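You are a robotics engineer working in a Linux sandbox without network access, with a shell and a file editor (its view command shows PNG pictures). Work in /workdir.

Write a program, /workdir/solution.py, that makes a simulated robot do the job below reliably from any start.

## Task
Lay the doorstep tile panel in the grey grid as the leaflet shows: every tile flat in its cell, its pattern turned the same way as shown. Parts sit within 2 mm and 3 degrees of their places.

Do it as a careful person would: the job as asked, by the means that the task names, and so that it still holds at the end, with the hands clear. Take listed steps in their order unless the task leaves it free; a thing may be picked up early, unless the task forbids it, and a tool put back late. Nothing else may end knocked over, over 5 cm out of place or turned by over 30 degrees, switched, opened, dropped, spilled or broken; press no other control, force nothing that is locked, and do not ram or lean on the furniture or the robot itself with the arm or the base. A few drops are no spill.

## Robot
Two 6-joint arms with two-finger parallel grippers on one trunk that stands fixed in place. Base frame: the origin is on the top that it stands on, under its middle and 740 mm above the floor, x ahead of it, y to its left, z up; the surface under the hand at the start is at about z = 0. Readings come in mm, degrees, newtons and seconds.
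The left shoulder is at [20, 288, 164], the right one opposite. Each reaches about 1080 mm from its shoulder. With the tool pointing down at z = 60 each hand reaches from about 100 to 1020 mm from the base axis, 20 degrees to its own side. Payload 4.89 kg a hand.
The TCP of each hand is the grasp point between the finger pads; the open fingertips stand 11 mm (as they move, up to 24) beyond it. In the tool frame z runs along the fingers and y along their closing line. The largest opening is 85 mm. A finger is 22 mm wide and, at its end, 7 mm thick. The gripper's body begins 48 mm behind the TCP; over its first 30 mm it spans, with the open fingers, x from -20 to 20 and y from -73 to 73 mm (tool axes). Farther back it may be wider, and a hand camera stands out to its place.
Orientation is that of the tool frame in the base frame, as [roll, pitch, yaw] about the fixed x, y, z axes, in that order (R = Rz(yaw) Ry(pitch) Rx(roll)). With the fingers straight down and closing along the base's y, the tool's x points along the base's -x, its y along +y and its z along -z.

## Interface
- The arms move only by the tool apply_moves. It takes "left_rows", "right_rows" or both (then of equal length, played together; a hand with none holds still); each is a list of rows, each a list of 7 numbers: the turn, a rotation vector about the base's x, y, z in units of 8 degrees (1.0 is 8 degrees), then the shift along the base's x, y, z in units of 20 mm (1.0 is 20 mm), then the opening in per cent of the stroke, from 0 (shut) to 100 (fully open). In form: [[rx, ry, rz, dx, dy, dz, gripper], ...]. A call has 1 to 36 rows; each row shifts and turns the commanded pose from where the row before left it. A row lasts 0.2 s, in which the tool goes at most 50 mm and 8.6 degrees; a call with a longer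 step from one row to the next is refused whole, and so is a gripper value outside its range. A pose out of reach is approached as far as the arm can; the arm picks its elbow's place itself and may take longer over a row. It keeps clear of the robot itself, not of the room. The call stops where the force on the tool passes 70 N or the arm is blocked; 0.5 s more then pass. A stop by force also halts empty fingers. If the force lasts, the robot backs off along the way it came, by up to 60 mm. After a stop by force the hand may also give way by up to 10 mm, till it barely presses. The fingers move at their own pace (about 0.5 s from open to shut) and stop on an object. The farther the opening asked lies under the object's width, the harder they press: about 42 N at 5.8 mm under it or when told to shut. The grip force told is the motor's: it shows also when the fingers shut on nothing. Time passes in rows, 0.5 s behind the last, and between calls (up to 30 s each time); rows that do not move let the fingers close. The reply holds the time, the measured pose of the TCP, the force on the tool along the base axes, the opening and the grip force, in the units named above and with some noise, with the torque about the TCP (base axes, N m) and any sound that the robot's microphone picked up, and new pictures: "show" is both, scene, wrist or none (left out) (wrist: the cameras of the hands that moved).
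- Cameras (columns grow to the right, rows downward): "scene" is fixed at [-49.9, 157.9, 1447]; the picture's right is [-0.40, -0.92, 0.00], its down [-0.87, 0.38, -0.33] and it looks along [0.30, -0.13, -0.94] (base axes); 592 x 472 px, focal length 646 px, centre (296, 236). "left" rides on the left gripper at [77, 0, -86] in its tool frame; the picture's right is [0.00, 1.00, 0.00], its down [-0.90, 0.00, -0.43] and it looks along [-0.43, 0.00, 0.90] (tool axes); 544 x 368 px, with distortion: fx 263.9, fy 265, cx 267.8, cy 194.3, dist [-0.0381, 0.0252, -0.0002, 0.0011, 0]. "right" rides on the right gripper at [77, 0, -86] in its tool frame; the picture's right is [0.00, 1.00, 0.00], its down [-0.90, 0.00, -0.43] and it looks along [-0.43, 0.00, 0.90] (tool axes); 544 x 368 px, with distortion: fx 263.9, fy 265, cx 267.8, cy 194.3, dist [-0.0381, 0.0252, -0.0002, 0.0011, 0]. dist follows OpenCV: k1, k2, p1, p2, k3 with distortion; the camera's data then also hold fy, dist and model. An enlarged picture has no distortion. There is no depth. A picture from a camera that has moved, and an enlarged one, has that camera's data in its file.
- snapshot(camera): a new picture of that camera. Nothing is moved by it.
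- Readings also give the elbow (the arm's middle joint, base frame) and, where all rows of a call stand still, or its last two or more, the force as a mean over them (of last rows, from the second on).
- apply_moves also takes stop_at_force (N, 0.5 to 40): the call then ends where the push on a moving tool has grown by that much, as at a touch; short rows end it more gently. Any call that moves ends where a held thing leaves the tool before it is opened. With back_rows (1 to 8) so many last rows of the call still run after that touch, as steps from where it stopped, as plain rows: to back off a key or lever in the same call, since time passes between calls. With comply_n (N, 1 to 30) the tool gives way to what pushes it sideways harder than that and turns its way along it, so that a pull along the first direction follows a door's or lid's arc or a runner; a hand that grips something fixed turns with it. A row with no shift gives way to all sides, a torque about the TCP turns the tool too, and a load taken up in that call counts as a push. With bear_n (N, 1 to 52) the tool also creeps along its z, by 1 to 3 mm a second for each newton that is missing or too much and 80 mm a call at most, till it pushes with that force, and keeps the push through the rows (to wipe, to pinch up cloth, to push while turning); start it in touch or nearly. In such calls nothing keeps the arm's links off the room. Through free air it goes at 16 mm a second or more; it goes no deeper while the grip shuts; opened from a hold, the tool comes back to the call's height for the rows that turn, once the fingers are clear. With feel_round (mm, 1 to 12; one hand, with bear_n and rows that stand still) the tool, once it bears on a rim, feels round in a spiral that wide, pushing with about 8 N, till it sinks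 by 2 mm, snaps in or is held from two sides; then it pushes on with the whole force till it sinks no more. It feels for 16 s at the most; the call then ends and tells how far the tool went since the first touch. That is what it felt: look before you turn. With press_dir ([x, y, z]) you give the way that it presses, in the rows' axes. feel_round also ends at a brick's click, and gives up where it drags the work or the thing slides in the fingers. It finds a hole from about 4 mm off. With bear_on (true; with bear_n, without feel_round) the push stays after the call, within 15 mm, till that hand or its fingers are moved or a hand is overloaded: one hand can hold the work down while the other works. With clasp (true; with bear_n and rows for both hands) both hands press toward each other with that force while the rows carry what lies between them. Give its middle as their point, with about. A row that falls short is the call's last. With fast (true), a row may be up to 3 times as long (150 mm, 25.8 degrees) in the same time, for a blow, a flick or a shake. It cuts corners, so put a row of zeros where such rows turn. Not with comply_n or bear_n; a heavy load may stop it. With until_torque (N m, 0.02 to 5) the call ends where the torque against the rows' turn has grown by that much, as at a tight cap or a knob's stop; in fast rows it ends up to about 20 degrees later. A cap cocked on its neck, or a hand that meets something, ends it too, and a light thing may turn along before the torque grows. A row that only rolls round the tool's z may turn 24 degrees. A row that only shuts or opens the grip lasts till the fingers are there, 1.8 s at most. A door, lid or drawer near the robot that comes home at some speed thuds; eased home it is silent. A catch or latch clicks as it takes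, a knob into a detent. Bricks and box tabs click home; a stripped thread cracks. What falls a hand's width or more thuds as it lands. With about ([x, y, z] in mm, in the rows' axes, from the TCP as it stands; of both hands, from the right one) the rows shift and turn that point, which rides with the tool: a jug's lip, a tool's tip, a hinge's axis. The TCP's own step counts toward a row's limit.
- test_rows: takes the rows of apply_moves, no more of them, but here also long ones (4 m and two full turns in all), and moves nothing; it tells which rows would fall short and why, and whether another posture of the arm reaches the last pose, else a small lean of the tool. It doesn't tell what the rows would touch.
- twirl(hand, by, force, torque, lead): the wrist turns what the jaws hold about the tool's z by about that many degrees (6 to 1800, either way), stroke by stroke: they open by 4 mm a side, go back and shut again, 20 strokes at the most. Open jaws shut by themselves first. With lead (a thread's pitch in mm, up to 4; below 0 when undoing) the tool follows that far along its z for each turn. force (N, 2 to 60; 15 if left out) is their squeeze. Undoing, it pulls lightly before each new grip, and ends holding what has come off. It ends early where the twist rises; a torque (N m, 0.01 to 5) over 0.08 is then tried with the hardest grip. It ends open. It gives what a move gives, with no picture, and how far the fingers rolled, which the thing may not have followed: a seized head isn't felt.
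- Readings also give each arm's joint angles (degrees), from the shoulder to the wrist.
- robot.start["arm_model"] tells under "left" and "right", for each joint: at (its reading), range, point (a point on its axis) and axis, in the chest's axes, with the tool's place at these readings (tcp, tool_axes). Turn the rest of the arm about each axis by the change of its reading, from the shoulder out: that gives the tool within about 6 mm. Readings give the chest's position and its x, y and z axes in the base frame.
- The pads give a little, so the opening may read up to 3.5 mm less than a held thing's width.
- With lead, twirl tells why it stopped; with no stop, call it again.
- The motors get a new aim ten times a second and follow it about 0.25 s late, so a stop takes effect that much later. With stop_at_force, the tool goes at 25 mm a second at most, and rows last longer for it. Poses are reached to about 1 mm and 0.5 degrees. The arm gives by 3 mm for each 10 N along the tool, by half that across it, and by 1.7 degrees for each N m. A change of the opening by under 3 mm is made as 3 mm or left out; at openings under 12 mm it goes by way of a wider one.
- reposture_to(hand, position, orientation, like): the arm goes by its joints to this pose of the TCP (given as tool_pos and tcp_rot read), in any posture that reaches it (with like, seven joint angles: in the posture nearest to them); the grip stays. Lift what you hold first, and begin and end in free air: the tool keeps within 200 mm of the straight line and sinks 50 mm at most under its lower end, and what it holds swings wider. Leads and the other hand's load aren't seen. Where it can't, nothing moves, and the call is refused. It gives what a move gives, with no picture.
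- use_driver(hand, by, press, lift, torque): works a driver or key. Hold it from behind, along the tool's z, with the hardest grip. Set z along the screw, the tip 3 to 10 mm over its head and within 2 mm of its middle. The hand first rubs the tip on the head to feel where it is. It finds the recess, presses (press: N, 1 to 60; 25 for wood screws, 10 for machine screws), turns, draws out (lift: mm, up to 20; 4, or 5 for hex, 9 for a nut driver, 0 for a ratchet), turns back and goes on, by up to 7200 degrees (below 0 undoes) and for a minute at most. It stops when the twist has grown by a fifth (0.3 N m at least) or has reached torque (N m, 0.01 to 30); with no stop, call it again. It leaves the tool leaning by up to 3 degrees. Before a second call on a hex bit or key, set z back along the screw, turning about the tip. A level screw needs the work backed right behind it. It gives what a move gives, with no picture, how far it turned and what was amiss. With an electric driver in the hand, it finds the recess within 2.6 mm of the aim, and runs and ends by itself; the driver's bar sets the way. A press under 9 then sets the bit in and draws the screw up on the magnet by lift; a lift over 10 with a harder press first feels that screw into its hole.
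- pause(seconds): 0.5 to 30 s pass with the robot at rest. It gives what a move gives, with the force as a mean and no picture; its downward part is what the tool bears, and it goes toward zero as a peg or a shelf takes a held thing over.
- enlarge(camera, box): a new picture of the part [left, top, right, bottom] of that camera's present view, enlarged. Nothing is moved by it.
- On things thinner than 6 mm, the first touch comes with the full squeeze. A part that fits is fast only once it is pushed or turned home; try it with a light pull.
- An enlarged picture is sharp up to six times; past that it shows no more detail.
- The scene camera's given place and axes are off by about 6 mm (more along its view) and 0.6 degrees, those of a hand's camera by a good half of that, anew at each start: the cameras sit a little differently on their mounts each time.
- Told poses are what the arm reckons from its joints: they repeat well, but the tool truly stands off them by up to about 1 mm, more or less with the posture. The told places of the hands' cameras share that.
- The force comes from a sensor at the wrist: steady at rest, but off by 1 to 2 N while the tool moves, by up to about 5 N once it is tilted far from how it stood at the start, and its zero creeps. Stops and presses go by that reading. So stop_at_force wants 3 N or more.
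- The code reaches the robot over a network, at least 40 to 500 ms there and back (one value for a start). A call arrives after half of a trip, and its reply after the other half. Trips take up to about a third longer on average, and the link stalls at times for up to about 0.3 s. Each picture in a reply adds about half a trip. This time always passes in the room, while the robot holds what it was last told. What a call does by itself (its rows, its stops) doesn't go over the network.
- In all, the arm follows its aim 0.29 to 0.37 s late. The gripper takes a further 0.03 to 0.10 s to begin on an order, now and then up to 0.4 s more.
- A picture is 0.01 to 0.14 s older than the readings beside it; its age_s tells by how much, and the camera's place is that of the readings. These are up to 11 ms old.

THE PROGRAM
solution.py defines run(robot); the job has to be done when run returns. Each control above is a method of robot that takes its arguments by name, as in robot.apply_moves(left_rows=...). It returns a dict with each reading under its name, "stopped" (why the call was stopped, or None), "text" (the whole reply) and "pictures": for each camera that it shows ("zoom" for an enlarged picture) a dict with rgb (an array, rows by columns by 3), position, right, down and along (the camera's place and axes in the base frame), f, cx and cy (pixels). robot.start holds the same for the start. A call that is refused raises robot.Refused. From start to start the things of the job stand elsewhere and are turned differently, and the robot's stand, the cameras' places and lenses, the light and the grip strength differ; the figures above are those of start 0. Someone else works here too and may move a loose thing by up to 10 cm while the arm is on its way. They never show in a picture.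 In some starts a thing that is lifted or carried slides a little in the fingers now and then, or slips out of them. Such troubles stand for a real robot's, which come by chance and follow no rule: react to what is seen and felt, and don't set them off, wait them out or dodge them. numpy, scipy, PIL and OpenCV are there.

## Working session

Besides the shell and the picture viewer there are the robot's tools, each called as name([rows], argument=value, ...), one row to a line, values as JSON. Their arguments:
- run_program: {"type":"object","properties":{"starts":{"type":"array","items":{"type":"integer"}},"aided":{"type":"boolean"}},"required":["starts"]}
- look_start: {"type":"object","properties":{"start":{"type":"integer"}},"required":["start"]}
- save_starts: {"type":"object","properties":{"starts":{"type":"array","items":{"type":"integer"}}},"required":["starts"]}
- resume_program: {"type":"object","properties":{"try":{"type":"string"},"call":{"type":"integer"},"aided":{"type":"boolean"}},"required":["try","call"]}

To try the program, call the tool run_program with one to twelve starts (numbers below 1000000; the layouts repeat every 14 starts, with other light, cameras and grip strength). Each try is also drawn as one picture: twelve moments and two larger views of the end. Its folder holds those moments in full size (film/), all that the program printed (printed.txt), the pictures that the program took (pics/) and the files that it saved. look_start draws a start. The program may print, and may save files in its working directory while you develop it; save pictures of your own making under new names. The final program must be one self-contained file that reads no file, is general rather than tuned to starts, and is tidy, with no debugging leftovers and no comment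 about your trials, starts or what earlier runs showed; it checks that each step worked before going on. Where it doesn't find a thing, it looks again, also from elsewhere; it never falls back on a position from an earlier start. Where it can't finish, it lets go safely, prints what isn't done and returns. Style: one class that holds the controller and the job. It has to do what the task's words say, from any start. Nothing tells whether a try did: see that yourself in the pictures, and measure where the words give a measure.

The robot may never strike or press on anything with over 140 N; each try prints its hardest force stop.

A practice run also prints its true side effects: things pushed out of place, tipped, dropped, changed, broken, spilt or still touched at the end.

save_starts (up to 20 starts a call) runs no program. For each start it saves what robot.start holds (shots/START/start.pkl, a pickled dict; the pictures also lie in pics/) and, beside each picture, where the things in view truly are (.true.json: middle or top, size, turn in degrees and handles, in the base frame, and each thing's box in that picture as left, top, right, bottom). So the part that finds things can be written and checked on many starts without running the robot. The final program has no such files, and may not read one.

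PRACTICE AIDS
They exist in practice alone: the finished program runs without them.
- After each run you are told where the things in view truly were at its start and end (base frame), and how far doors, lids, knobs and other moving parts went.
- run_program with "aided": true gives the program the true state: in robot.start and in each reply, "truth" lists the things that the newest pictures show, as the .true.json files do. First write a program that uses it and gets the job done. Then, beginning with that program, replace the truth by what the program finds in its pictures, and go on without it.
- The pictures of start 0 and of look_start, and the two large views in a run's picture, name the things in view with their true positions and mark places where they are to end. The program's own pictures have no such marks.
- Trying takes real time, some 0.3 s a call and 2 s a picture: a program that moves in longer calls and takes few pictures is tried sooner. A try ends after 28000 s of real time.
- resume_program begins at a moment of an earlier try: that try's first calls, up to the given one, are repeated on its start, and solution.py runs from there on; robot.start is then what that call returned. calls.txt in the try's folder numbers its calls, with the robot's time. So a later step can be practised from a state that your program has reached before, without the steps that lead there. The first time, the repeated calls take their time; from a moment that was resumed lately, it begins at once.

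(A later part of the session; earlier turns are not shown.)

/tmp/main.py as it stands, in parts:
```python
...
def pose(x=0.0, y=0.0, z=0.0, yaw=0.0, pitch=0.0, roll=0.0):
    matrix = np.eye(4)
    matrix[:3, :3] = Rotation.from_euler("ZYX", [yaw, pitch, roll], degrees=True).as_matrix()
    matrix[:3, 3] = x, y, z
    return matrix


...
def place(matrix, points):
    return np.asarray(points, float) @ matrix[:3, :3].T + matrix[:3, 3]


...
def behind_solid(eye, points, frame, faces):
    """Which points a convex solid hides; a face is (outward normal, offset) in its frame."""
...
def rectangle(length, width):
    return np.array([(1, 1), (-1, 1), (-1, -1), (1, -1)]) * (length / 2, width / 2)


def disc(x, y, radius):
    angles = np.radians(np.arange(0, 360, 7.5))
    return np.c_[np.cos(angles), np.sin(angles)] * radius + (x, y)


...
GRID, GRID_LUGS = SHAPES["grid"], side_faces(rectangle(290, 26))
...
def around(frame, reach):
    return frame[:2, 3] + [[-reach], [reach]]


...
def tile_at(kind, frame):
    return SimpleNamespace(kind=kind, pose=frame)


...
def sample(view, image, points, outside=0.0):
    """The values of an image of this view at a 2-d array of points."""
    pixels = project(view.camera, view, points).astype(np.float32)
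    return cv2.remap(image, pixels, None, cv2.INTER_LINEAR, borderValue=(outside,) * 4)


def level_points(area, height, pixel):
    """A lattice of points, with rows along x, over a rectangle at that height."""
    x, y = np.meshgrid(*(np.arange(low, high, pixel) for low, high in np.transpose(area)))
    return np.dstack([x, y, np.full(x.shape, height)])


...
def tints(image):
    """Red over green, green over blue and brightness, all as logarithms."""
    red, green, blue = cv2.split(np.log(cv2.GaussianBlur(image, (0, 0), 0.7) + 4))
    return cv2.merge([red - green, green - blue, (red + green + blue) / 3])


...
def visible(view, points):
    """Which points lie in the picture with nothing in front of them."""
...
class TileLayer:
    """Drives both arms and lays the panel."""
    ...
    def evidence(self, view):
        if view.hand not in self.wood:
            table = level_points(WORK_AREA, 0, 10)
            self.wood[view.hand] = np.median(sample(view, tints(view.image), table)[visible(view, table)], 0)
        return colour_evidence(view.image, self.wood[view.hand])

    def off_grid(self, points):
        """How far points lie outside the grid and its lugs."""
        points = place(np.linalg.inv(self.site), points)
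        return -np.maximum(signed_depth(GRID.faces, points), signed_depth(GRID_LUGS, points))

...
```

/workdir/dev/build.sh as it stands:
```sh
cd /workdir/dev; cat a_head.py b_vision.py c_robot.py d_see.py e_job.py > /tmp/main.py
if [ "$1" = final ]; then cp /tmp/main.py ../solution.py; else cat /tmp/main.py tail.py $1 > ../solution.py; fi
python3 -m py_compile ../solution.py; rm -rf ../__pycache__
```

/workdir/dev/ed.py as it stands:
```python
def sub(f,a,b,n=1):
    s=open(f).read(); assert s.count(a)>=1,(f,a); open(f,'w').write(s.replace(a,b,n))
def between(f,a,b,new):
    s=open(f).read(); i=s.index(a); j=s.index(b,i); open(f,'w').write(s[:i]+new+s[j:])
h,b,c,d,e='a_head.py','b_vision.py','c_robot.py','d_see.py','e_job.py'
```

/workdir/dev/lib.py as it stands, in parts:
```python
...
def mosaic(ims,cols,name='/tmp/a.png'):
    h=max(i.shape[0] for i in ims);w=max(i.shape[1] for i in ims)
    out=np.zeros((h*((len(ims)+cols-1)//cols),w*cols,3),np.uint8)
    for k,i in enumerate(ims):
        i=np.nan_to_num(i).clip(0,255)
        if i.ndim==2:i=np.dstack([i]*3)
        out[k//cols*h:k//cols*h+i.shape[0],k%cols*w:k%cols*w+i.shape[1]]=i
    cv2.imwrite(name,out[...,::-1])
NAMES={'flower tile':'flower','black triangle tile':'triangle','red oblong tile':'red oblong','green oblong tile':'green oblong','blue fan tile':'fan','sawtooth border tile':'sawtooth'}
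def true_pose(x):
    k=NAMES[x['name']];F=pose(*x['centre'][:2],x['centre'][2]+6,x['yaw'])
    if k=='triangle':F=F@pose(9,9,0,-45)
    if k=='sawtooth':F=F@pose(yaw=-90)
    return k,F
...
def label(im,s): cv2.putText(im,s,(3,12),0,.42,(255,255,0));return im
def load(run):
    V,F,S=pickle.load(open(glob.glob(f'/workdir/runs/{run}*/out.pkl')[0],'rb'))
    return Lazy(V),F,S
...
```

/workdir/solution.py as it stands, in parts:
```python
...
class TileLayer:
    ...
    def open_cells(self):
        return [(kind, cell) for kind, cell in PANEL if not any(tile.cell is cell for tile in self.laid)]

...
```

```bash
cd /workdir/dev; cat > /tmp/p.py <<'E'
exec(open('lib.py').read())
def patch(self,view,spot):
    points=level_points(around(pose(*spot[:2]),100),0,1.0)
    seen=visible(view,points)
    on_grid=behind_solid(view.camera[:3,3],points,self.site,GRID.faces+(0,0,0,2))|(self.off_grid(points)<4)
    light=sample(view,tints(view.image),points)[...,2]
    floor=np.median(light[on_grid&seen]) if (on_grid&seen).any() else 0
    dark=np.where(on_grid,light<floor-0.3,sample(view,self.evidence(view)['black'],points)>0.5)&seen
    dark=cv2.morphologyEx(dark.astype(np.uint8),cv2.MORPH_OPEN,cv2.getStructuringElement(cv2.MORPH_ELLIPSE,(9,9)))
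    im=sample(view,view.image,points).clip(0,255).astype(np.uint8).copy()
    cs=cv2.findContours(dark,cv2.RETR_EXTERNAL,cv2.CHAIN_APPROX_SIMPLE)[0]
    cv2.drawContours(im,cs,-1,(0,255,0),1)
    s=' '.join('%dx%d:%.2f'%(*sorted(cv2.minAreaRect(c)[1]),cv2.contourArea(c)/np.prod(cv2.minAreaRect(c)[1])) for c in cs if cv2.contourArea(c)>200)
    return im,s
cases=[('022_start28',(303,-7,26)),('022_start28',(300,-11,27)),('022_start28',(293,-54,23)),('022_start31',(161,57,18)),('022_start31',(197,56,15)),('022_start33',(450,138,18)),('022_start33',(293,-107,8)),('022_start36',(437,66,1)),('022_start36',(349,41,29)),('022_start39',(404,174,15)),('022_start39',(382,24,24)),('022_start41',(312,91,12)),('022_start41',(302,-13,15))]
ims=[];cache={}
for run,p in cases:
    if run not in cache: cache={run:load(run)}
    V,F,S=cache[run];c=[]
    t=TileLayer.__new__(TileLayer);vars(t).update(S)
    for i in range(len(V)):
        v=V.V[i]
        if v.focal[0]>300 or not any('triangle' in x['name'] and np.abs(np.subtract(x['centre'],p)).max()<2.5 for x in v.truth or []):continue
        d=v.camera[:3,3]-p
        if 180<d[2]<320: c.append((np.hypot(*d[:2])/d[2],i))
    c.sort()
    for o,i in c[:1]+c[3:4]:
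        v=V[i];v.tiles=list(v.tiles)+[tile_at(*true_pose(x)) for x in v.truth if x['name'] in NAMES and x['centre'][2]==6]
        im,s=patch(t,v,np.array(p,float));label(im,f'{run[-2:]} {p} {np.degrees(np.arctan(o)):.0f}');cv2.putText(im,s,(3,195),0,.42,(255,255,0));ims.append(im)
mosaic(ims,7)
E
python3 /tmp/p.py
```

```text
(no output)
```

View /tmp/a.png

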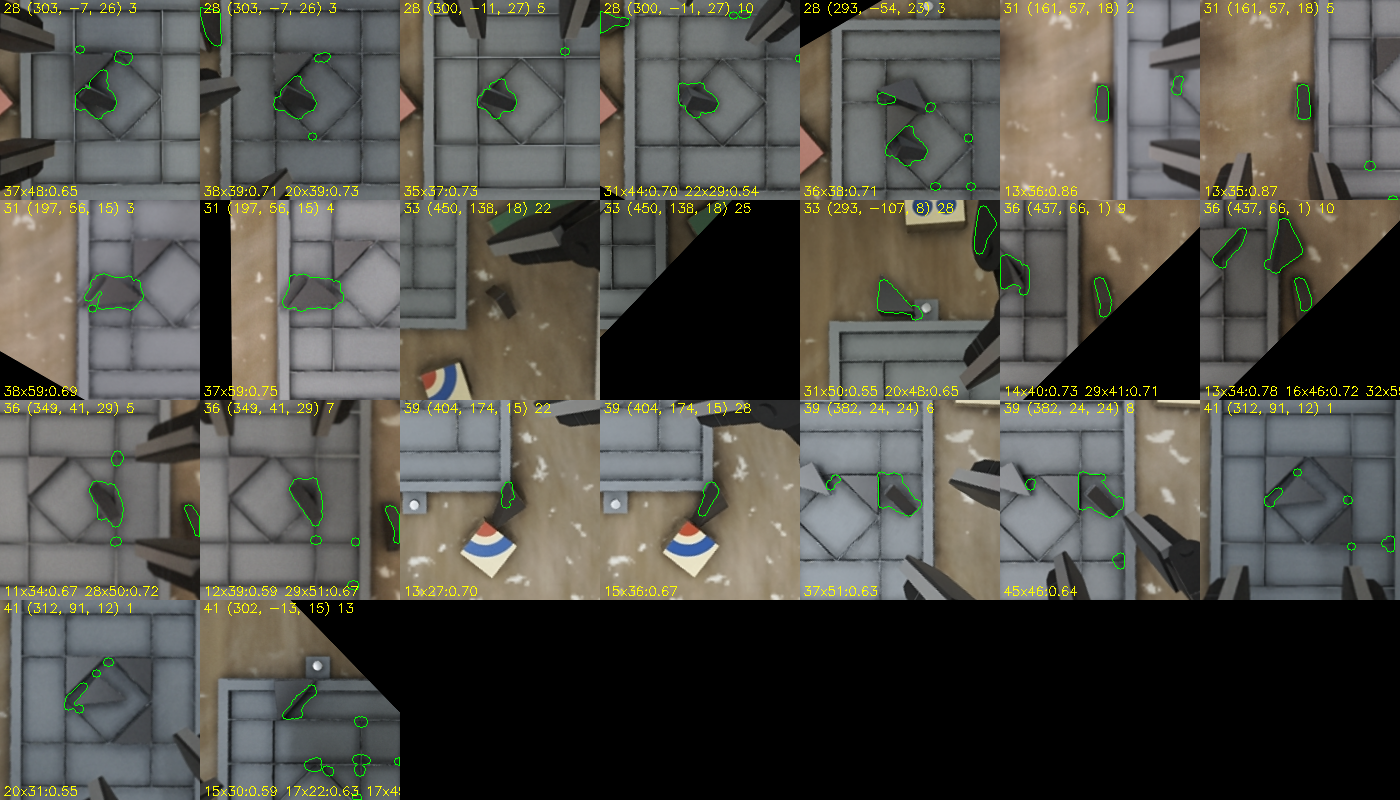

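```bash
cd /workdir/dev; cat > /tmp/bar.py <<'E'
def dark_bar(view, spot, reach):
    light, found = tints(view.image)[..., 2], [(0.0, None)]
    for yaw in np.arange(0, 180, 7.5):
        points = place(pose(*spot[:2], 20, yaw), level_points([(-reach, -reach), (reach, reach)], 0, 1.0))
        strips = cv2.blur(sample(view, light, points), (8, 2))
        flanks = np.minimum(np.roll(strips, 9, 0), np.roll(strips, -9, 0))
        contrast = cv2.erode(flanks - cv2.dilate(strips, np.ones((7, 1))), np.ones((1, 19)))
        contrast = cv2.blur(contrast, (5, 1))
        for row, column in np.argwhere((contrast > 0.02) & (contrast == cv2.dilate(contrast, np.ones((25, 25))))):
            frame = pose(*points[row, column], yaw)
            if visible(view, place(frame, np.c_[rectangle(26, 10), np.zeros(4)])).all():
                found.append((contrast[row, column], frame))
    return max(found, key=lambda bar: bar[0])
E
cat > /tmp/p.py <<'E'
exec(open('lib.py').read());exec(open('/tmp/bar.py').read())
cases=[('022_start28',(303,-7,26)),('022_start28',(300,-11,27)),('022_start28',(293,-54,23)),('022_start31',(161,57,18)),('022_start31',(197,56,15)),('022_start33',(450,138,18)),('022_start33',(293,-107,8)),('022_start36',(437,66,1)),('022_start36',(349,41,29)),('022_start39',(404,174,15)),('022_start39',(382,24,24)),('022_start41',(312,91,12)),('022_start41',(302,-13,15)),('023_start28',(203,-94,1)),('023_start33',(396,206,18)),('023_start39',(426,128,18))]
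ims=[];cache={}
for run,p in cases:
    if run not in cache: cache={run:load(run)}
    V,F,S=cache[run];c=[]
    for i in range(len(V)):
        v=V.V[i]
        if not any('triangle' in x['name'] and np.abs(np.subtract(x['centre'],p)).max()<2.5 for x in v.truth or []):continue
        d=v.camera[:3,3]-p
        if 150<d[2]<320 and visible(V[i],np.c_[disc(*p[:2],25),np.full(48,15)]).all(): c.append((np.hypot(*d[:2])/d[2],i))
    c.sort()
    for o,i in c[:1]+c[3:4]:
        v=V[i];v.tiles=list(v.tiles)+[tile_at(*true_pose(x)) for x in v.truth if x['name'] in NAMES and x['centre'][2]==6]
        s,B=dark_bar(v,np.array(p,float),70)
        im=sample(v,v.image,level_points(around(pose(*p[:2]),60),20,.7)).clip(0,255).astype(np.uint8).copy()
        if B is not None: cv2.polylines(im,[((place(B,np.c_[rectangle(40,16),np.zeros(4)])[:,:2]-p[:2]+60)/.7).astype(np.int32)],True,(0,255,0))
        label(im,f'{run[-2:]} {p} {np.degrees(np.arctan(o)):.0f}');cv2.putText(im,'%.2f'%s,(3,165),0,.5,(255,255,0));ims.append(im)
mosaic(ims,8)
neg=[]
for run in ('023_start39','023_start36','020_start65','020_start57','020_start60','020_start58'):
    V,F,S=load(run);k=0
    for i in range(20,len(V)):
        v=V.V[i];e=v.camera[:3,3]
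        if v.focal[0]<300 and 200<e[2]<320 and k<8:
            v=V[i];v.tiles=list(v.tiles)+S['loose'];k+=1;s,B=dark_bar(v,e,90);neg.append((round(float(s),2),run[-2:],i))
print(sorted(neg)[::-1][:12],len(neg))
E
time python3 /tmp/p.py
```

```text
[(0.74, '60', 177), (0.71, '60', 163), (0.57, '58', 100), (0.55, '60', 175), (0.53, '57', 28), (0.49, '57', 110), (0.48, '57', 29), (0.47, '57', 87), (0.46, '58', 31), (0.45, '58', 111), (0.43, '58', 90), (0.41, '65', 81)] 40
real	0m23.038s
user	0m22.041s
sys	0m0.704s
```

View /tmp/a.png

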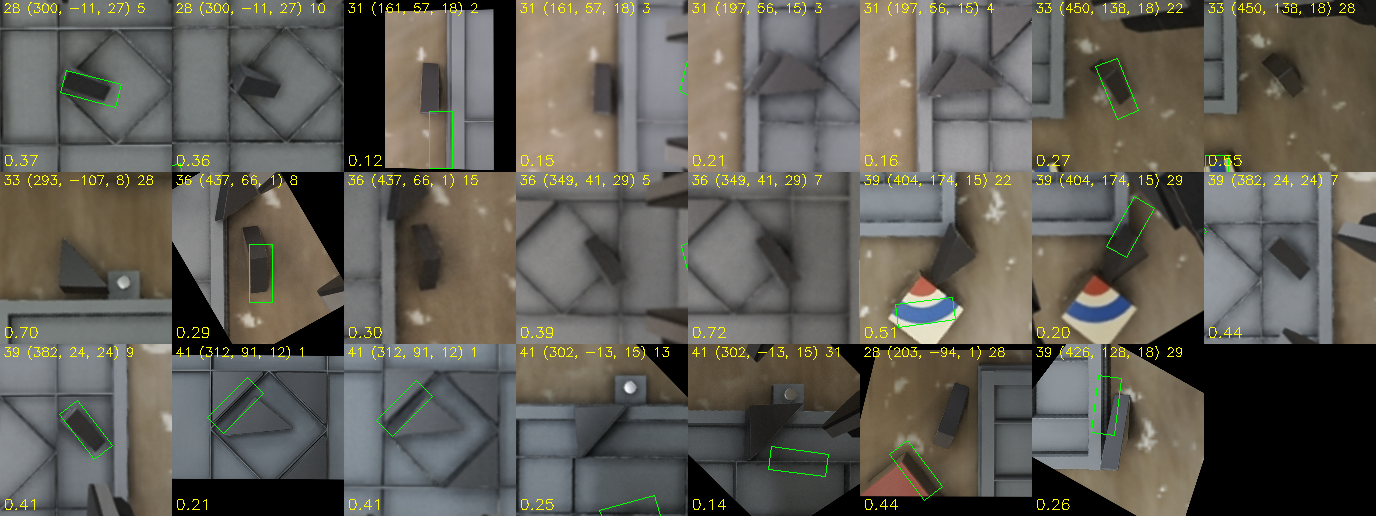

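```bash
cd /workdir/dev; python3 - <<'E'
exec(open('ed.py').read())
between(e,'''        for stage in (self.work, self.clear_hands):''','''        if self.open_cells():
            print("Not laid''','''        for part in (self.work, self.clear_hands):
            try:
                part()
            except (self.robot.Refused, ValueError, cv2.error) as trouble:
                print("Had to break off:", trouble)
''')
E
sh build.sh final; python3 /tmp/unused.py; tail -22 ../solution.py; grep -nE "open\(|pickle|truth|print\(" ../solution.py; mkdir -p keep; cp ../solution.py keep/final_a.py; cp ?_*.py keep/
cat > chk.py <<'E'
# last overview picture of each try, for looking at tiles that the end truth hides
import sys,glob,json,cv2,numpy as np
ims=[]
for run in sys.argv[1:]:
    fs=sorted(glob.glob(f'/workdir/runs/{run}*/pics/*.png'));print(run,len(fs),[f.split('/')[-1] for f in fs[-3:]])
E
python3 chk.py 020_start57; ls ../runs/020_start57/pics | tail -5
```

```text
unused ['__init__']
best_fit {'self'}
grasp_pose {'self'}
press_pose {'self'}
fields never read set()
            most = max(most, len(self.laid))

    def clear_hands(self):
        for hand in SIDE:
            if self.held[hand] is not None:
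                self.put_down(hand)
        for hand in SIDE:
            if not self.park(hand):
                self.rise(hand)

    def run(self):
        for part in (self.work, self.clear_hands):
            try:
                part()
            except (self.robot.Refused, ValueError, cv2.error) as trouble:
                print("Had to break off:", trouble)
        if self.open_cells():
            print("Not laid:", ", ".join(kind for kind, _ in self.open_cells()))


def run(robot):
    TileLayer(robot).run()
1255:            print(f"Lost hold of a tile ({self.held[hand].kind}).")
1545:            print("The grid could not be found and measured.")
1570:                print("Had to break off:", trouble)
1572:            print("Not laid:", ", ".join(kind for kind, _ in self.open_cells()))
020_start57 213 ['946_zoom.png', '947_zoom.png', '948_zoom.png']
946_zoom.png
947_zoom.json
947_zoom.png
948_zoom.json
948_zoom.png
```

run_program(starts=[68,69,70,71,72,73,74,75,76,77,78,79])

```text
start 68: the program ran to its end; ended at 1355 s after 880 calls; force stops 0; side effects: none; picture: runs/024_start68/film.png
truly, at the start (base frame, mm): flower tile middle [438.0, 45.0, 6.0], turned -93.0 degrees; black triangle tile middle [258.0, 286.0, 6.0], turned 57.0 degrees; black triangle tile middle [251.0, 209.0, 6.0], turned 57.0 degrees; black triangle tile middle [128.0, -52.0, 6.0], turned 137.0 degrees; black triangle tile middle [424.0, -194.0, 6.0], turned -177.0 degrees; green oblong tile middle [432.0, -283.0, 6.0], turned -102.0 degrees; red oblong tile middle [186.0, -380.0, 6.0], turned -37.0 degrees; green oblong tile middle [110.0, 138.0, 6.0], turned -92.0 degrees; blue fan tile middle [423.0, 157.0, 6.0], turned -50.0 degrees;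 blue fan tile middle [386.0, 392.0, 6.0], turned -31.0 degrees; blue fan tile middle [408.0, -124.0, 6.0], turned -40.0 degrees; blue fan tile middle [98.0, 47.0, 6.0], turned 147.0 degrees; sawtooth border tile middle [270.0, -238.0, 6.0], turned -36.0 degrees; sawtooth border tile middle [266.0, 413.0, 6.0], turned -140.0 degrees; leaflet middle [593.0, 51.0, 133.0], turned -87.0 degrees
truly, at the end (base frame, mm): flower tile middle [270.0, 40.0, 12.0], turned -135.0 degrees; black triangle tile middle [247.0, 63.0, 12.0], turned 90.0 degrees; black triangle tile middle [293.0, 18.0, 12.0], turned -90.0 degrees; black triangle tile middle [293.0, 63.0, 12.0], turned 0.0 degrees; black triangle tile middle [247.0, 17.0, 12.0], turned -180.0 degrees; red oblong tile middle [207.0, 40.0, 12.0], turned 90.0 degrees; green oblong tile middle [270.0, 103.0, 12.0], turned -180.0 degrees; red oblong tile middle [333.0, 40.0, 12.0], turned -90.0 degrees; green oblong tile middle [270.0, -23.0, 12.0], turned 180.0 degrees; blue fan tile middle [207.0, 103.0, 12.0], turned 90.0 degrees; blue fan tile middle [333.0, -23.0, 12.0], turned -90.0 degrees; blue fan tile middle [207.0, -23.0, 12.0], turned 179.0 degrees; blue fan tile middle [333.0, 103.0, 12.0], turned 0.0 degrees; sawtooth border tile middle [270.0, -58.0, 12.0], turned -90.0 degrees; sawtooth border tile middle [270.0, 138.0, 12.0], turned 90.0 degrees
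Lost hold of a tile (triangle).
Lost hold of a tile (red oblong).
Lost hold of a tile (sawtooth).
Lost hold of a tile (sawtooth).
Lost hold of a tile (fan).

start 69: the program ran to its end; ended at 1427 s after 829 calls; force stops 0; side effects: none; picture: runs/024_start69/film.png
truly, at the start (base frame, mm): flower tile middle [479.0, -54.0, 6.0], turned 160.0 degrees; black triangle tile middle [45.0, 144.0, 6.0], turned -160.0 degrees; black triangle tile middle [221.0, 242.0, 6.0], turned 149.0 degrees; black triangle tile middle [114.0, 12.0, 6.0], turned -30.0 degrees; red oblong tile middle [291.0, 312.0, 6.0], turned -6.0 degrees; green oblong tile middle [577.0, -269.0, 6.0], turned 80.0 degrees; red oblong tile middle [318.0, -285.0, 6.0], turned -179.0 degrees; green oblong tile middle [128.0, 100.0, 6.0], turned -134.0 degrees; blue fan tile middle [253.0, 563.0, 6.0], turned -74.0 degrees; blue fan tile middle [546.0, 395.0, 6.0], turned -115.0 degrees; blue fan tile middle [338.0, 488.0, 6.0], turned -148.0 degrees; sawtooth border tile middle [198.0, -356.0, 6.0], turned 160.0 degrees; sawtooth border tile middle [256.0, 410.0, 6.0], turned -107.0 degrees; leaflet middle [634.0, 55.0, 133.0], turned -90.0 degrees
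truly, at the end (base frame, mm): flower tile middle [320.0, 90.0, 12.0], turned 135.0 degrees; black triangle tile middle [343.0, 67.0, 12.0], turned -90.0 degrees; black triangle tile middle [343.0, 113.0, 12.0], turned 0.0 degrees; black triangle tile middle [297.0, 68.0, 12.0], turned -180.0 degrees; black triangle tile middle [298.0, 113.0, 12.0], turned 90.0 degrees; red oblong tile middle [383.0, 90.0, 12.0], turned -90.0 degrees; green oblong tile middle [320.0, 153.0, 12.0], turned 0.0 degrees; red oblong tile middle [257.0, 90.0, 12.0], turned -90.0 degrees; green oblong tile middle [320.0, 27.0, 12.0], turned 179.0 degrees; blue fan tile middle [383.0, 153.0, 12.0], turned 0.0 degrees; blue fan tile middle [383.0, 26.0, 12.0], turned -90.0 degrees; blue fan tile middle [257.0, 152.0, 12.0], turned 90.0 degrees; blue fan tile middle [257.0, 27.0, 12.0], turned -180.0 degrees; sawtooth border tile middle [320.0, 188.0, 12.0], turned 90.0 degrees
Lost hold of a tile (triangle).
Lost hold of a tile (red oblong).
Lost hold of a tile (fan).
Lost hold of a tile (fan).

start 70: the program ran to its end; ended at 1067 s after 728 calls; force stops 0; side effects: none; picture: runs/024_start70/film.png
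truly, at the start (base frame, mm): flower tile middle [448.0, -173.0, 6.0], turned 124.0 degrees; black triangle tile middle [254.0, 168.0, 6.0], turned 3.0 degrees; black triangle tile middle [96.0, 4.0, 6.0], turned -117.0 degrees; black triangle tile middle [137.0, -128.0, 6.0], turned 13.0 degrees; black triangle tile middle [127.0, -269.0, 6.0], turned 156.0 degrees; red oblong tile middle [179.0, -23.0, 6.0], turned 51.0 degrees; green oblong tile middle [254.0, -217.0, 6.0], turned -29.0 degrees; red oblong tile middle [390.0, -399.0, 6.0], turned -19.0 degrees; green oblong tile middle [85.0, 286.0, 6.0], turned 36.0 degrees; blue fan tile middle [484.0, 74.0, 6.0], turned -117.0 degrees; blue fan tile middle [502.0, 360.0, 6.0], turned 3.0 degrees; blue fan tile middle [473.0, -298.0, 6.0], turned 19.0 degrees; blue fan tile middle [434.0, 225.0, 6.0], turned -170.0 degrees; sawtooth border tile middle [326.0, -317.0, 6.0], turned -91.0 degrees; sawtooth border tile middle [353.0, 225.0, 6.0], turned -14.0 degrees; leaflet middle [653.0, -28.0, 133.0], turned -90.0 degrees
truly, at the end (base frame, mm): flower tile middle [321.0, -10.0, 12.0], turned 135.0 degrees; black triangle tile middle [343.0, -32.0, 12.0], turned -90.0 degrees; black triangle tile middle [343.0, 13.0, 12.0], turned 0.0 degrees; black triangle tile middle [298.0, -33.0, 12.0], turned -180.0 degrees; black triangle tile middle [298.0, 13.0, 12.0], turned 90.0 degrees; red oblong tile middle [257.0, -10.0, 12.0], turned 90.0 degrees; green oblong tile middle [320.0, -73.0, 12.0], turned 0.0 degrees; red oblong tile middle [383.0, -10.0, 12.0], turned -90.0 degrees; green oblong tile middle [320.0, 53.0, 12.0], turned 0.0 degrees; blue fan tile middle [257.0, 53.0, 12.0], turned 90.0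 degrees; blue fan tile middle [383.0, 53.0, 12.0], turned 0.0 degrees; blue fan tile middle [383.0, -73.0, 12.0], turned -90.0 degrees; blue fan tile middle [257.0, -73.0, 12.0], turned 180.0 degrees; sawtooth border tile middle [320.0, 88.0, 12.0], turned 90.0 degrees; sawtooth border tile middle [320.0, -108.0, 12.0], turned -90.0 degrees

start 71: the program ran to its end; ended at 3788 s after 2980 calls; force stops 3, the hardest at 70 N; side effects: none; picture: runs/024_start71/film.png
truly, at the start (base frame, mm): flower tile middle [420.0, -199.0, 6.0], turned 119.0 degrees; black triangle tile middle [388.0, 170.0, 6.0], turned 119.0 degrees; black triangle tile middle [496.0, -285.0, 6.0], turned -179.0 degrees; red oblong tile middle [219.0, 366.0, 6.0], turned 121.0 degrees; green oblong tile middle [294.0, -216.0, 6.0], turned -91.0 degrees; red oblong tile middle [365.0, -477.0, 6.0], turned 92.0 degrees; green oblong tile middle [291.0, 188.0, 6.0], turned 59.0 degrees; blue fan tile middle [468.0, 78.0, 6.0], turned -59.0 degrees; blue fan tile middle [482.0, 249.0, 6.0], turned 131.0 degrees; blue fan tile middle [484.0, -16.0, 6.0], turned 11.0 degrees; sawtooth border tile middle [292.0, -355.0, 6.0], turned -89.0 degrees; sawtooth border tile middle [137.0, 202.0, 6.0], turned -137.0 degrees; leaflet middle [628.0, -68.0, 133.0], turned -90.0 degrees
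truly, at the end (base frame, mm): flower tile middle [321.0, -10.0, 12.0], turned 135.0 degrees; black triangle tile middle [342.0, 13.0, 12.0], turned -1.0 degrees; black triangle tile middle [343.0, -32.0, 12.0], turned -90.0 degrees; black triangle tile middle [297.0, -33.0, 12.0], turned 179.0 degrees; black triangle tile middle [297.0, 13.0, 12.0], turned 90.0 degrees; red oblong tile middle [466.0, 387.0, 6.0], turned 122.0 degrees; green oblong tile middle [320.0, -73.0, 12.0], turned 180.0 degrees; red oblong tile middle [257.0, -10.0, 12.0], turned 90.0 degrees; green oblong tile middle [320.0, 53.0, 12.0], turned 0.0 degrees; blue fan tile middle [468.0, 78.0, 6.0], turned -59.0 degrees; blue fan tile middle [482.0, 249.0, 6.0], turned 131.0 degrees; blue fan tile middle [146.0, -321.0, 6.0], turned 154.0 degrees; blue fan tile middle [484.0, -16.0, 6.0], turned 11.0 degrees; sawtooth border tile middle [292.0, -355.0, 6.0], turned -89.0 degrees; sawtooth border tile middle [137.0, 202.0, 6.0], turned -137.0 degrees
Lost hold of a tile (triangle).
Lost hold of a tile (green oblong).
Lost hold of a tile (green oblong).
Lost hold of a tile (green oblong).
Lost hold of a tile (green oblong).
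Lost hold of a tile (green oblong).
Lost hold of a tile (green oblong).
Lost hold of a tile (green oblong).
Lost hold of a tile (green oblong).
Lost hold of a tile (green oblong).
Lost hold of a tile (green oblong).
Lost hold of a tile (green oblong).
Lost hold of a tile (green oblong).
Lost hold of a tile (green oblong).
Lost hold of a tile (green oblong).
Lost hold of a tile (green oblong).
Lost hold of a tile (green oblong).
Lost hold of a tile (green oblong).
Lost hold of a tile (green oblong).
Lost hold of a tile (green oblong).
Lost hold of a tile (green oblong).
Lost hold of a tile (green oblong).
Lost hold of a tile (green oblong).
Lost hold of a tile (green oblong).
Lost hold of a tile (red oblong).
Lost hold of a tile (red oblong).
Lost hold of a tile (red oblong).
Lost hold of a tile (red oblong).
Lost hold of a tile (red oblong).
Lost hold of a tile (red oblong).
Lost hold of a tile (red oblong).
Lost hold of a tile (red oblong).
Lost hold of a tile (red oblong).
Lost hold of a tile (red oblong).
Lost hold of a tile (red oblong).
Lost hold of a tile (red oblong).
Lost hold of a tile (red oblong).
Lost hold of a tile (red oblong).
Lost hold of a tile (green oblong).
Lost hold of a tile (green oblong).
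Lost hold of a tile (green oblong).
Lost hold of a tile (green oblong).
Lost hold of a tile (green oblong).
Lost hold of a tile (green oblong).
Lost hold of a tile (green oblong).
Lost hold of a tile (green oblong).
Lost hold of a tile (green oblong).
Lost hold of a tile (green oblong).
Lost hold of a tile (green oblong).
Lost hold of a tile (green oblong).
Lost hold of a tile (green oblong).
Lost hold of a tile (green oblong).
Lost hold of a tile (green oblong).
Lost hold of a tile (green oblong).
Lost hold of a tile (green oblong).
Lost hold of a tile (green oblong).
Lost hold of a tile (green oblong).
Lost hold of a tile (green oblong).
Lost hold of a tile (green oblong).
Not laid: flower, green oblong, green oblong, red oblong, red oblong, sawtooth, sawtooth, fan, fan, fan, fan

start 72: the program ran to its end; ended at 1098 s after 734 calls; force stops 0; side effects: none; picture: runs/024_start72/film.png
truly, at the start (base frame, mm): flower tile middle [201.0, -390.0, 6.0], turned -58.0 degrees; black triangle tile middle [153.0, -41.0, 6.0], turned -76.0 degrees; black triangle tile middle [167.0, 57.0, 6.0], turned -127.0 degrees; black triangle tile middle [422.0, -274.0, 6.0], turned 174.0 degrees; black triangle tile middle [236.0, -293.0, 6.0], turned -94.0 degrees; red oblong tile middle [326.0, 78.0, 6.0], turned 14.0 degrees; green oblong tile middle [93.0, -142.0, 6.0], turned 26.0 degrees; red oblong tile middle [510.0, -446.0, 6.0], turned -171.0 degrees; green oblong tile middle [255.0, 354.0, 6.0], turned -158.0 degrees; blue fan tile middle [467.0, -87.0, 6.0], turned 64.0 degrees; blue fan tile middle [581.0, 185.0, 6.0], turned 165.0 degrees; blue fan tile middle [31.0, -231.0, 6.0], turned -58.0 degrees; blue fan tile middle [480.0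, -165.0, 6.0], turned 52.0 degrees; sawtooth border tile middle [330.0, -500.0, 6.0], turned 84.0 degrees; sawtooth border tile middle [243.0, 186.0, 6.0], turned -121.0 degrees; leaflet middle [636.0, -84.0, 133.0], turned -90.0 degrees
truly, at the end (base frame, mm): flower tile middle [321.0, -110.0, 12.0], turned -45.0 degrees; black triangle tile middle [343.0, -132.0, 12.0], turned -90.0 degrees; black triangle tile middle [343.0, -88.0, 12.0], turned 0.0 degrees; black triangle tile middle [298.0, -133.0, 12.0], turned 180.0 degrees; black triangle tile middle [297.0, -88.0, 12.0], turned 90.0 degrees; red oblong tile middle [257.0, -110.0, 12.0], turned 90.0 degrees; green oblong tile middle [320.0, -173.0, 12.0], turned 0.0 degrees; red oblong tile middle [383.0, -110.0, 12.0], turned -90.0 degrees; green oblong tile middle [320.0, -47.0, 12.0], turned -180.0 degrees; blue fan tile middle [257.0, -47.0, 12.0], turned 90.0 degrees; blue fan tile middle [383.0, -173.0, 12.0], turned -89.0 degrees; blue fan tile middle [383.0, -47.0, 12.0], turned 0.0 degrees; blue fan tile middle [257.0, -173.0, 12.0], turned -180.0 degrees; sawtooth border tile middle [320.0, -208.0, 12.0], turned -90.0 degrees; sawtooth border tile middle [320.0, -12.0, 12.0], turned 90.0 degrees

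start 73: the program ran to its end; ended at 1315 s after 799 calls; force stops 0; side effects: none; picture: runs/024_start73/film.png
truly, at the start (base frame, mm): flower tile middle [405.0, -247.0, 6.0], turned 55.0 degrees; black triangle tile middle [8.0, 240.0, 6.0], turned -54.0 degrees; black triangle tile middle [187.0, -173.0, 6.0], turned -156.0 degrees; red oblong tile middle [-15.0, 122.0, 6.0], turned -63.0 degrees; green oblong tile middle [194.0, 436.0, 6.0], turned 76.0 degrees; blue fan tile middle [408.0, -24.0, 6.0], turned -79.0 degrees; blue fan tile middle [415.0, 135.0, 6.0], turned 138.0 degrees; blue fan tile middle [200.0, -349.0, 6.0], turned -36.0 degrees; blue fan tile middle [461.0, 384.0, 6.0], turned 57.0 degrees; sawtooth border tile middle [142.0, -282.0, 6.0], turned 83.0 degrees; sawtooth border tile middle [369.0, 341.0, 6.0], turned -2.0 degrees; leaflet middle [570.0, 28.0, 133.0], turned -91.0 degrees
truly, at the end (base frame, mm): flower tile middle [270.0, 40.0, 12.0], turned 45.0 degrees; black triangle tile middle [247.0, 63.0, 12.0], turned 90.0 degrees; black triangle tile middle [293.0, 63.0, 12.0], turned 0.0 degrees; black triangle tile middle [248.0, 17.0, 12.0], turned 180.0 degrees; black triangle tile middle [293.0, 18.0, 12.0], turned -90.0 degrees; red oblong tile middle [207.0, 40.0, 12.0], turned -90.0 degrees; green oblong tile middle [270.0, -23.0, 12.0], turned 0.0 degrees; red oblong tile middle [333.0, 40.0, 12.0], turned 90.0 degrees; green oblong tile middle [270.0, 103.0, 12.0], turned 0.0 degrees; blue fan tile middle [207.0, -23.0, 12.0], turned -179.0 degrees; blue fan tile middle [207.0, 103.0, 12.0], turned 90.0 degrees; blue fan tile middle [333.0, 103.0, 12.0], turned 0.0 degrees;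 blue fan tile middle [332.0, -23.0, 12.0], turned -90.0 degrees; sawtooth border tile middle [270.0, 137.0, 12.0], turned 90.0 degrees; sawtooth border tile middle [270.0, -58.0, 12.0], turned -90.0 degrees
Lost hold of a tile (triangle).

start 74: the program ran to its end; ended at 1010 s after 721 calls; force stops 0; side effects: none; picture: runs/024_start74/film.png
truly, at the start (base frame, mm): flower tile middle [267.0, -330.0, 6.0], turned -89.0 degrees; black triangle tile middle [249.0, 52.0, 6.0], turned 63.0 degrees; black triangle tile middle [109.0, 61.0, 6.0], turned -9.0 degrees; black triangle tile middle [320.0, -505.0, 6.0], turned 50.0 degrees; black triangle tile middle [463.0, -191.0, 6.0], turned -57.0 degrees; red oblong tile middle [453.0, 116.0, 6.0], turned 103.0 degrees; green oblong tile middle [163.0, -53.0, 6.0], turned 121.0 degrees; red oblong tile middle [139.0, -199.0, 6.0], turned -82.0 degrees; green oblong tile middle [295.0, 137.0, 6.0], turned -12.0 degrees; blue fan tile middle [373.0, 244.0, 6.0], turned -21.0 degrees; blue fan tile middle [473.0, -504.0, 6.0], turned -36.0 degrees; blue fan tile middle [470.0, 11.0, 6.0], turned -32.0 degrees; sawtooth border tile middle [234.0, -568.0, 6.0], turned -86.0 degrees; sawtooth border tile middle [172.0, 224.0, 6.0], turned -111.0 degrees; leaflet middle [626.0, -42.0, 133.0], turned -95.0 degrees
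truly, at the end (base frame, mm): flower tile middle [320.0, -110.0, 12.0], turned -45.0 degrees; black triangle tile middle [298.0, -133.0, 12.0], turned 180.0 degrees; black triangle tile middle [297.0, -87.0, 12.0], turned 89.0 degrees; black triangle tile middle [343.0, -87.0, 12.0], turned 0.0 degrees; black triangle tile middle [343.0, -133.0, 12.0], turned -90.0 degrees; red oblong tile middle [257.0, -110.0, 12.0], turned 90.0 degrees; green oblong tile middle [320.0, -47.0, 12.0], turned -180.0 degrees; red oblong tile middle [383.0, -110.0, 12.0], turned -90.0 degrees; green oblong tile middle [320.0, -173.0, 12.0], turned 0.0 degrees; blue fan tile middle [383.0, -47.0, 12.0], turned 0.0 degrees; blue fan tile middle [383.0, -173.0, 12.0], turned -90.0 degrees; blue fan tile middle [257.0, -173.0, 12.0], turned -180.0 degrees; blue fan tile middle [257.0, -47.0, 12.0], turned 90.0 degrees; sawtooth border tile middle [320.0, -208.0, 12.0], turned -90.0 degrees; sawtooth border tile middle [320.0, -12.0, 12.0], turned 90.0 degrees
Lost hold of a tile (triangle).

start 75: the program ran to its end; ended at 1149 s after 768 calls; force stops 0; side effects: none; picture: runs/024_start75/film.png
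truly, at the start (base frame, mm): flower tile middle [328.0, -203.0, 6.0], turned -3.0 degrees; black triangle tile middle [324.0, 248.0, 6.0], turned -132.0 degrees; black triangle tile middle [457.0, 288.0, 6.0], turned 40.0 degrees; black triangle tile middle [238.0, -245.0, 6.0], turned 71.0 degrees; black triangle tile middle [315.0, -109.0, 6.0], turned -146.0 degrees; red oblong tile middle [350.0, 499.0, 6.0], turned 82.0 degrees; green oblong tile middle [464.0, -56.0, 6.0], turned 39.0 degrees; red oblong tile middle [108.0, 91.0, 6.0], turned -13.0 degrees; green oblong tile middle [479.0, 54.0, 6.0], turned -31.0 degrees; blue fan tile middle [71.0, 187.0, 6.0], turned 80.0 degrees; blue fan tile middle [390.0, 294.0, 6.0], turned 83.0 degrees; blue fan tile middle [405.0, -165.0, 6.0], turned -146.0 degrees; blue fan tile middle [395.0, 218.0, 6.0], turned 161.0 degrees; sawtooth border tile middle [333.0, -355.0, 6.0], turned 94.0 degrees; sawtooth border tile middle [288.0, 362.0, 6.0], turned 78.0 degrees; leaflet middle [643.0, 23.0, 133.0], turned -89.0 degrees
truly, at the end (base frame, mm): flower tile middle [320.0, 40.0, 12.0], turned -45.0 degrees; black triangle tile middle [297.0, 17.0, 12.0], turned 179.0 degrees; black triangle tile middle [343.0, 17.0, 12.0], turned -89.0 degrees; black triangle tile middle [343.0, 63.0, 12.0], turned 0.0 degrees; black triangle tile middle [297.0, 63.0, 12.0], turned 90.0 degrees; red oblong tile middle [257.0, 40.0, 12.0], turned 89.0 degrees; green oblong tile middle [320.0, 103.0, 12.0], turned 0.0 degrees; red oblong tile middle [383.0, 40.0, 12.0], turned 90.0 degrees; green oblong tile middle [320.0, -23.0, 12.0], turned 0.0 degrees; blue fan tile middle [383.0, 103.0, 12.0], turned 0.0 degrees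; blue fan tile middle [257.0, 103.0, 12.0], turned 90.0 degrees; blue fan tile middle [383.0, -23.0, 12.0], turned -90.0 degrees; blue fan tile middle [257.0, -24.0, 12.0], turned 180.0 degrees; sawtooth border tile middle [320.0, -58.0, 12.0], turned -90.0 degrees; sawtooth border tile middle [320.0, 138.0, 12.0], turned 90.0 degrees
Lost hold of a tile (green oblong).
Lost hold of a tile (red oblong).

start 76: the program ran to its end; ended at 1001 s after 714 calls; force stops 0; side effects: none; picture: runs/024_start76/film.png
truly, at the start (base frame, mm): flower tile middle [232.0, -285.0, 6.0], turned 13.0 degrees; black triangle tile middle [503.0, -10.0, 6.0], turned 129.0 degrees; black triangle tile middle [355.0, 56.0, 6.0], turned -68.0 degrees; black triangle tile middle [159.0, -219.0, 6.0], turned 10.0 degrees; black triangle tile middle [407.0, -384.0, 6.0], turned -47.0 degrees; green oblong tile middle [314.0, -474.0, 6.0], turned -12.0 degrees; red oblong tile middle [512.0, -405.0, 6.0], turned -136.0 degrees; green oblong tile middle [114.0, -108.0, 6.0], turned -158.0 degrees; blue fan tile middle [128.0, 229.0, 6.0], turned 96.0 degrees; blue fan tile middle [484.0, 155.0, 6.0], turned 93.0 degrees; blue fan tile middle [168.0, -373.0, 6.0], turned 24.0 degrees; blue fan tile middle [475.0, -151.0, 6.0], turned 122.0 degrees; sawtooth border tile middle [174.0, -531.0, 6.0], turned 17.0 degrees; sawtooth border tile middle [356.0, 179.0, 6.0], turned 167.0 degrees; leaflet middle [648.0, -116.0, 133.0], turned -88.0 degrees
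truly, at the end (base frame, mm): flower tile middle [320.0, -110.0, 12.0], turned 45.0 degrees; black triangle tile middle [343.0, -88.0, 12.0], turned 0.0 degrees; black triangle tile middle [298.0, -132.0, 12.0], turned 180.0 degrees; black triangle tile middle [297.0, -87.0, 12.0], turned 90.0 degrees; black triangle tile middle [343.0, -133.0, 12.0], turned -90.0 degrees; red oblong tile middle [257.0, -110.0, 12.0], turned -90.0 degrees; green oblong tile middle [320.0, -47.0, 12.0], turned 0.0 degrees; red oblong tile middle [383.0, -110.0, 12.0], turned -90.0 degrees; green oblong tile middle [320.0, -173.0, 12.0], turned 179.0 degrees; blue fan tile middle [383.0, -173.0, 12.0], turned -90.0 degrees; blue fan tile middle [257.0, -173.0, 12.0], turned -180.0 degrees; blue fan tile middle [383.0, -47.0, 12.0], turned 1.0 degrees; blue fan tile middle [257.0, -47.0, 12.0], turned 90.0 degrees; sawtooth border tile middle [320.0, -12.0, 12.0], turned 90.0 degrees; sawtooth border tile middle [320.0, -208.0, 12.0], turned -90.0 degrees

start 77: the program ran to its end; ended at 1103 s after 767 calls; force stops 0; side effects: none; picture: runs/024_start77/film.png
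truly, at the start (base frame, mm): flower tile middle [307.0, -96.0, 6.0], turned 35.0 degrees; black triangle tile middle [155.0, 251.0, 6.0], turned 138.0 degrees; black triangle tile middle [132.0, 517.0, 6.0], turned -175.0 degrees; black triangle tile middle [420.0, -321.0, 6.0], turned -60.0 degrees; black triangle tile middle [140.0, 71.0, 6.0], turned -87.0 degrees; red oblong tile middle [465.0, 190.0, 6.0], turned 79.0 degrees; green oblong tile middle [540.0, -170.0, 6.0], turned -2.0 degrees; red oblong tile middle [127.0, -26.0, 6.0], turned 28.0 degrees; green oblong tile middle [288.0, 301.0, 6.0], turned 66.0 degrees; blue fan tile middle [489.0, 102.0, 6.0], turned 172.0 degrees; blue fan tile middle [246.0, 390.0, 6.0], turned -63.0 degrees; blue fan tile middle [475.0, 14.0, 6.0], turned 41.0 degrees; blue fan tile middle [502.0, 339.0, 6.0], turned -94.0 degrees; sawtooth border tile middle [232.0, -303.0, 6.0], turned -175.0 degrees; sawtooth border tile middle [408.0, 324.0, 6.0], turned 147.0 degrees; leaflet middle [636.0, 87.0, 133.0], turned -89.0 degrees
truly, at the end (base frame, mm): flower tile middle [320.0, 90.0, 12.0], turned 45.0 degrees; black triangle tile middle [343.0, 113.0, 12.0], turned 0.0 degrees; black triangle tile middle [297.0, 113.0, 12.0], turned 91.0 degrees; black triangle tile middle [342.0, 67.0, 12.0], turned -90.0 degrees; black triangle tile middle [297.0, 67.0, 12.0], turned 180.0 degrees; red oblong tile middle [257.0, 90.0, 12.0], turned 90.0 degrees; green oblong tile middle [320.0, 152.0, 12.0], turned 0.0 degrees; red oblong tile middle [383.0, 90.0, 12.0], turned 90.0 degrees; green oblong tile middle [320.0, 27.0, 12.0], turned 0.0 degrees; blue fan tile middle [257.0, 27.0, 12.0], turned -180.0 degrees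; blue fan tile middle [383.0, 153.0, 12.0], turned 0.0 degrees; blue fan tile middle [257.0, 153.0, 12.0], turned 90.0 degrees; blue fan tile middle [383.0, 27.0, 12.0], turned -90.0 degrees; sawtooth border tile middle [320.0, 188.0, 12.0], turned 90.0 degrees; sawtooth border tile middle [320.0, -8.0, 12.0], turned -90.0 degrees

start 78: the program ran to its end; ended at 1216 s after 761 calls; force stops 0; side effects: none; picture: runs/024_start78/film.png
truly, at the start (base frame, mm): flower tile middle [444.0, -179.0, 6.0], turned 149.0 degrees; black triangle tile middle [167.0, 228.0, 6.0], turned 88.0 degrees; black triangle tile middle [468.0, 88.0, 6.0], turned 92.0 degrees; black triangle tile middle [193.0, 4.0, 6.0], turned 90.0 degrees; red oblong tile middle [117.0, 93.0, 6.0], turned 158.0 degrees; green oblong tile middle [233.0, -145.0, 6.0], turned -150.0 degrees; red oblong tile middle [273.0, -263.0, 6.0], turned 41.0 degrees; green oblong tile middle [330.0, 257.0, 6.0], turned 115.0 degrees; blue fan tile middle [474.0, 466.0, 6.0], turned -69.0 degrees; blue fan tile middle [172.0, 173.0, 6.0], turned -4.0 degrees; blue fan tile middle [466.0, -71.0, 6.0], turned 12.0 degrees; blue fan tile middle [444.0, 258.0, 6.0], turned -20.0 degrees; sawtooth border tile middle [354.0, -394.0, 6.0], turned 92.0 degrees; sawtooth border tile middle [255.0, 304.0, 6.0], turned 1.0 degrees; leaflet middle [637.0, 55.0, 133.0], turned -85.0 degrees
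truly, at the end (base frame, mm): flower tile middle [320.0, 40.0, 12.0], turned 135.0 degrees; black triangle tile middle [342.0, 63.0, 12.0], turned 0.0 degrees; black triangle tile middle [297.0, 63.0, 12.0], turned 91.0 degrees; black triangle tile middle [343.0, 17.0, 12.0], turned -90.0 degrees; black triangle tile middle [298.0, 17.0, 12.0], turned -180.0 degrees; red oblong tile middle [257.0, 40.0, 12.0], turned 90.0 degrees; green oblong tile middle [320.0, 103.0, 12.0], turned -180.0 degrees; red oblong tile middle [383.0, 40.0, 12.0], turned 90.0 degrees; green oblong tile middle [320.0, -23.0, 12.0], turned 180.0 degrees; blue fan tile middle [383.0, 103.0, 12.0], turned 0.0 degrees; blue fan tile middle [257.0, 103.0, 12.0], turned 89.0 degrees; blue fan tile middle [257.0, -23.0, 12.0], turned -180.0 degrees; blue fan tile middle [383.0, -24.0, 12.0], turned -90.0 degrees; sawtooth border tile middle [320.0, -58.0, 12.0], turned -90.0 degrees; sawtooth border tile middle [320.0, 138.0, 12.0], turned 90.0 degrees
Lost hold of a tile (green oblong).
Lost hold of a tile (red oblong).
Lost hold of a tile (sawtooth).

start 79: the program ran to its end; ended at 1296 s after 737 calls; force stops 0; side effects: none; picture: runs/024_start79/film.png
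truly, at the start (base frame, mm): flower tile middle [414.0, -208.0, 6.0], turned -43.0 degrees; black triangle tile middle [206.0, 225.0, 6.0], turned -165.0 degrees; black triangle tile middle [117.0, 51.0, 6.0], turned 125.0 degrees; black triangle tile middle [139.0, -87.0, 6.0], turned 73.0 degrees; black triangle tile middle [243.0, -352.0, 6.0], turned -101.0 degrees; red oblong tile middle [65.0, 293.0, 6.0], turned -60.0 degrees; green oblong tile middle [-6.0, -245.0, 6.0], turned -86.0 degrees; red oblong tile middle [220.0, -207.0, 6.0], turned -170.0 degrees; green oblong tile middle [348.0, 338.0, 6.0], turned 180.0 degrees; blue fan tile middle [396.0, 200.0, 6.0], turned -118.0 degrees; blue fan tile middle [553.0, 292.0, 6.0], turned 12.0 degrees; blue fan tile middle [65.0, -299.0, 6.0], turned -27.0 degrees; blue fan tile middle [426.0, 19.0, 6.0], turned -80.0 degrees; sawtooth border tile middle [383.0, -383.0, 6.0], turned -13.0 degrees; sawtooth border tile middle [316.0, 487.0, 6.0], turned 13.0 degrees; leaflet middle [588.0, 13.0, 133.0], turned -91.0 degrees
truly, at the end (base frame, mm): flower tile middle [270.0, 40.0, 12.0], turned -45.0 degrees; black triangle tile middle [248.0, 63.0, 12.0], turned 90.0 degrees; black triangle tile middle [293.0, 17.0, 12.0], turned -90.0 degrees; black triangle tile middle [247.0, 17.0, 12.0], turned 180.0 degrees; black triangle tile middle [293.0, 62.0, 12.0], turned 0.0 degrees; red oblong tile middle [333.0, 40.0, 12.0], turned -90.0 degrees; green oblong tile middle [270.0, 103.0, 12.0], turned 0.0 degrees; red oblong tile middle [207.0, 40.0, 12.0], turned -90.0 degrees; green oblong tile middle [270.0, -23.0, 12.0], turned -180.0 degrees; blue fan tile middle [207.0, 103.0, 12.0], turned 90.0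 degrees; blue fan tile middle [333.0, -24.0, 12.0], turned -90.0 degrees; blue fan tile middle [333.0, 103.0, 12.0], turned 0.0 degrees; blue fan tile middle [207.0, -23.0, 12.0], turned -180.0 degrees; sawtooth border tile middle [270.0, -58.0, 12.0], turned -90.0 degrees; sawtooth border tile middle [270.0, 138.0, 12.0], turned 90.0 degrees
Lost hold of a tile (triangle).
Lost hold of a tile (fan).
```

```bash
cd /workdir/dev; ls ../runs/024_start71/pics | wc -l; sh build.sh; cat > x6.py <<'E'
_lay=TileLayer.lay
def _lay2(self,kind,cell):
    if _N[0]>750: raise ValueError('enough')
    return _lay(self,kind,cell)
TileLayer.lay=_lay2
_pick=TileLayer.pick
def _pick2(self,*a):
    if _N[0]>900: raise ValueError('enough')
    return _pick(self,*a)
TileLayer.pick=_pick2
E
sh build.sh x6.py
```

```text
1378
```

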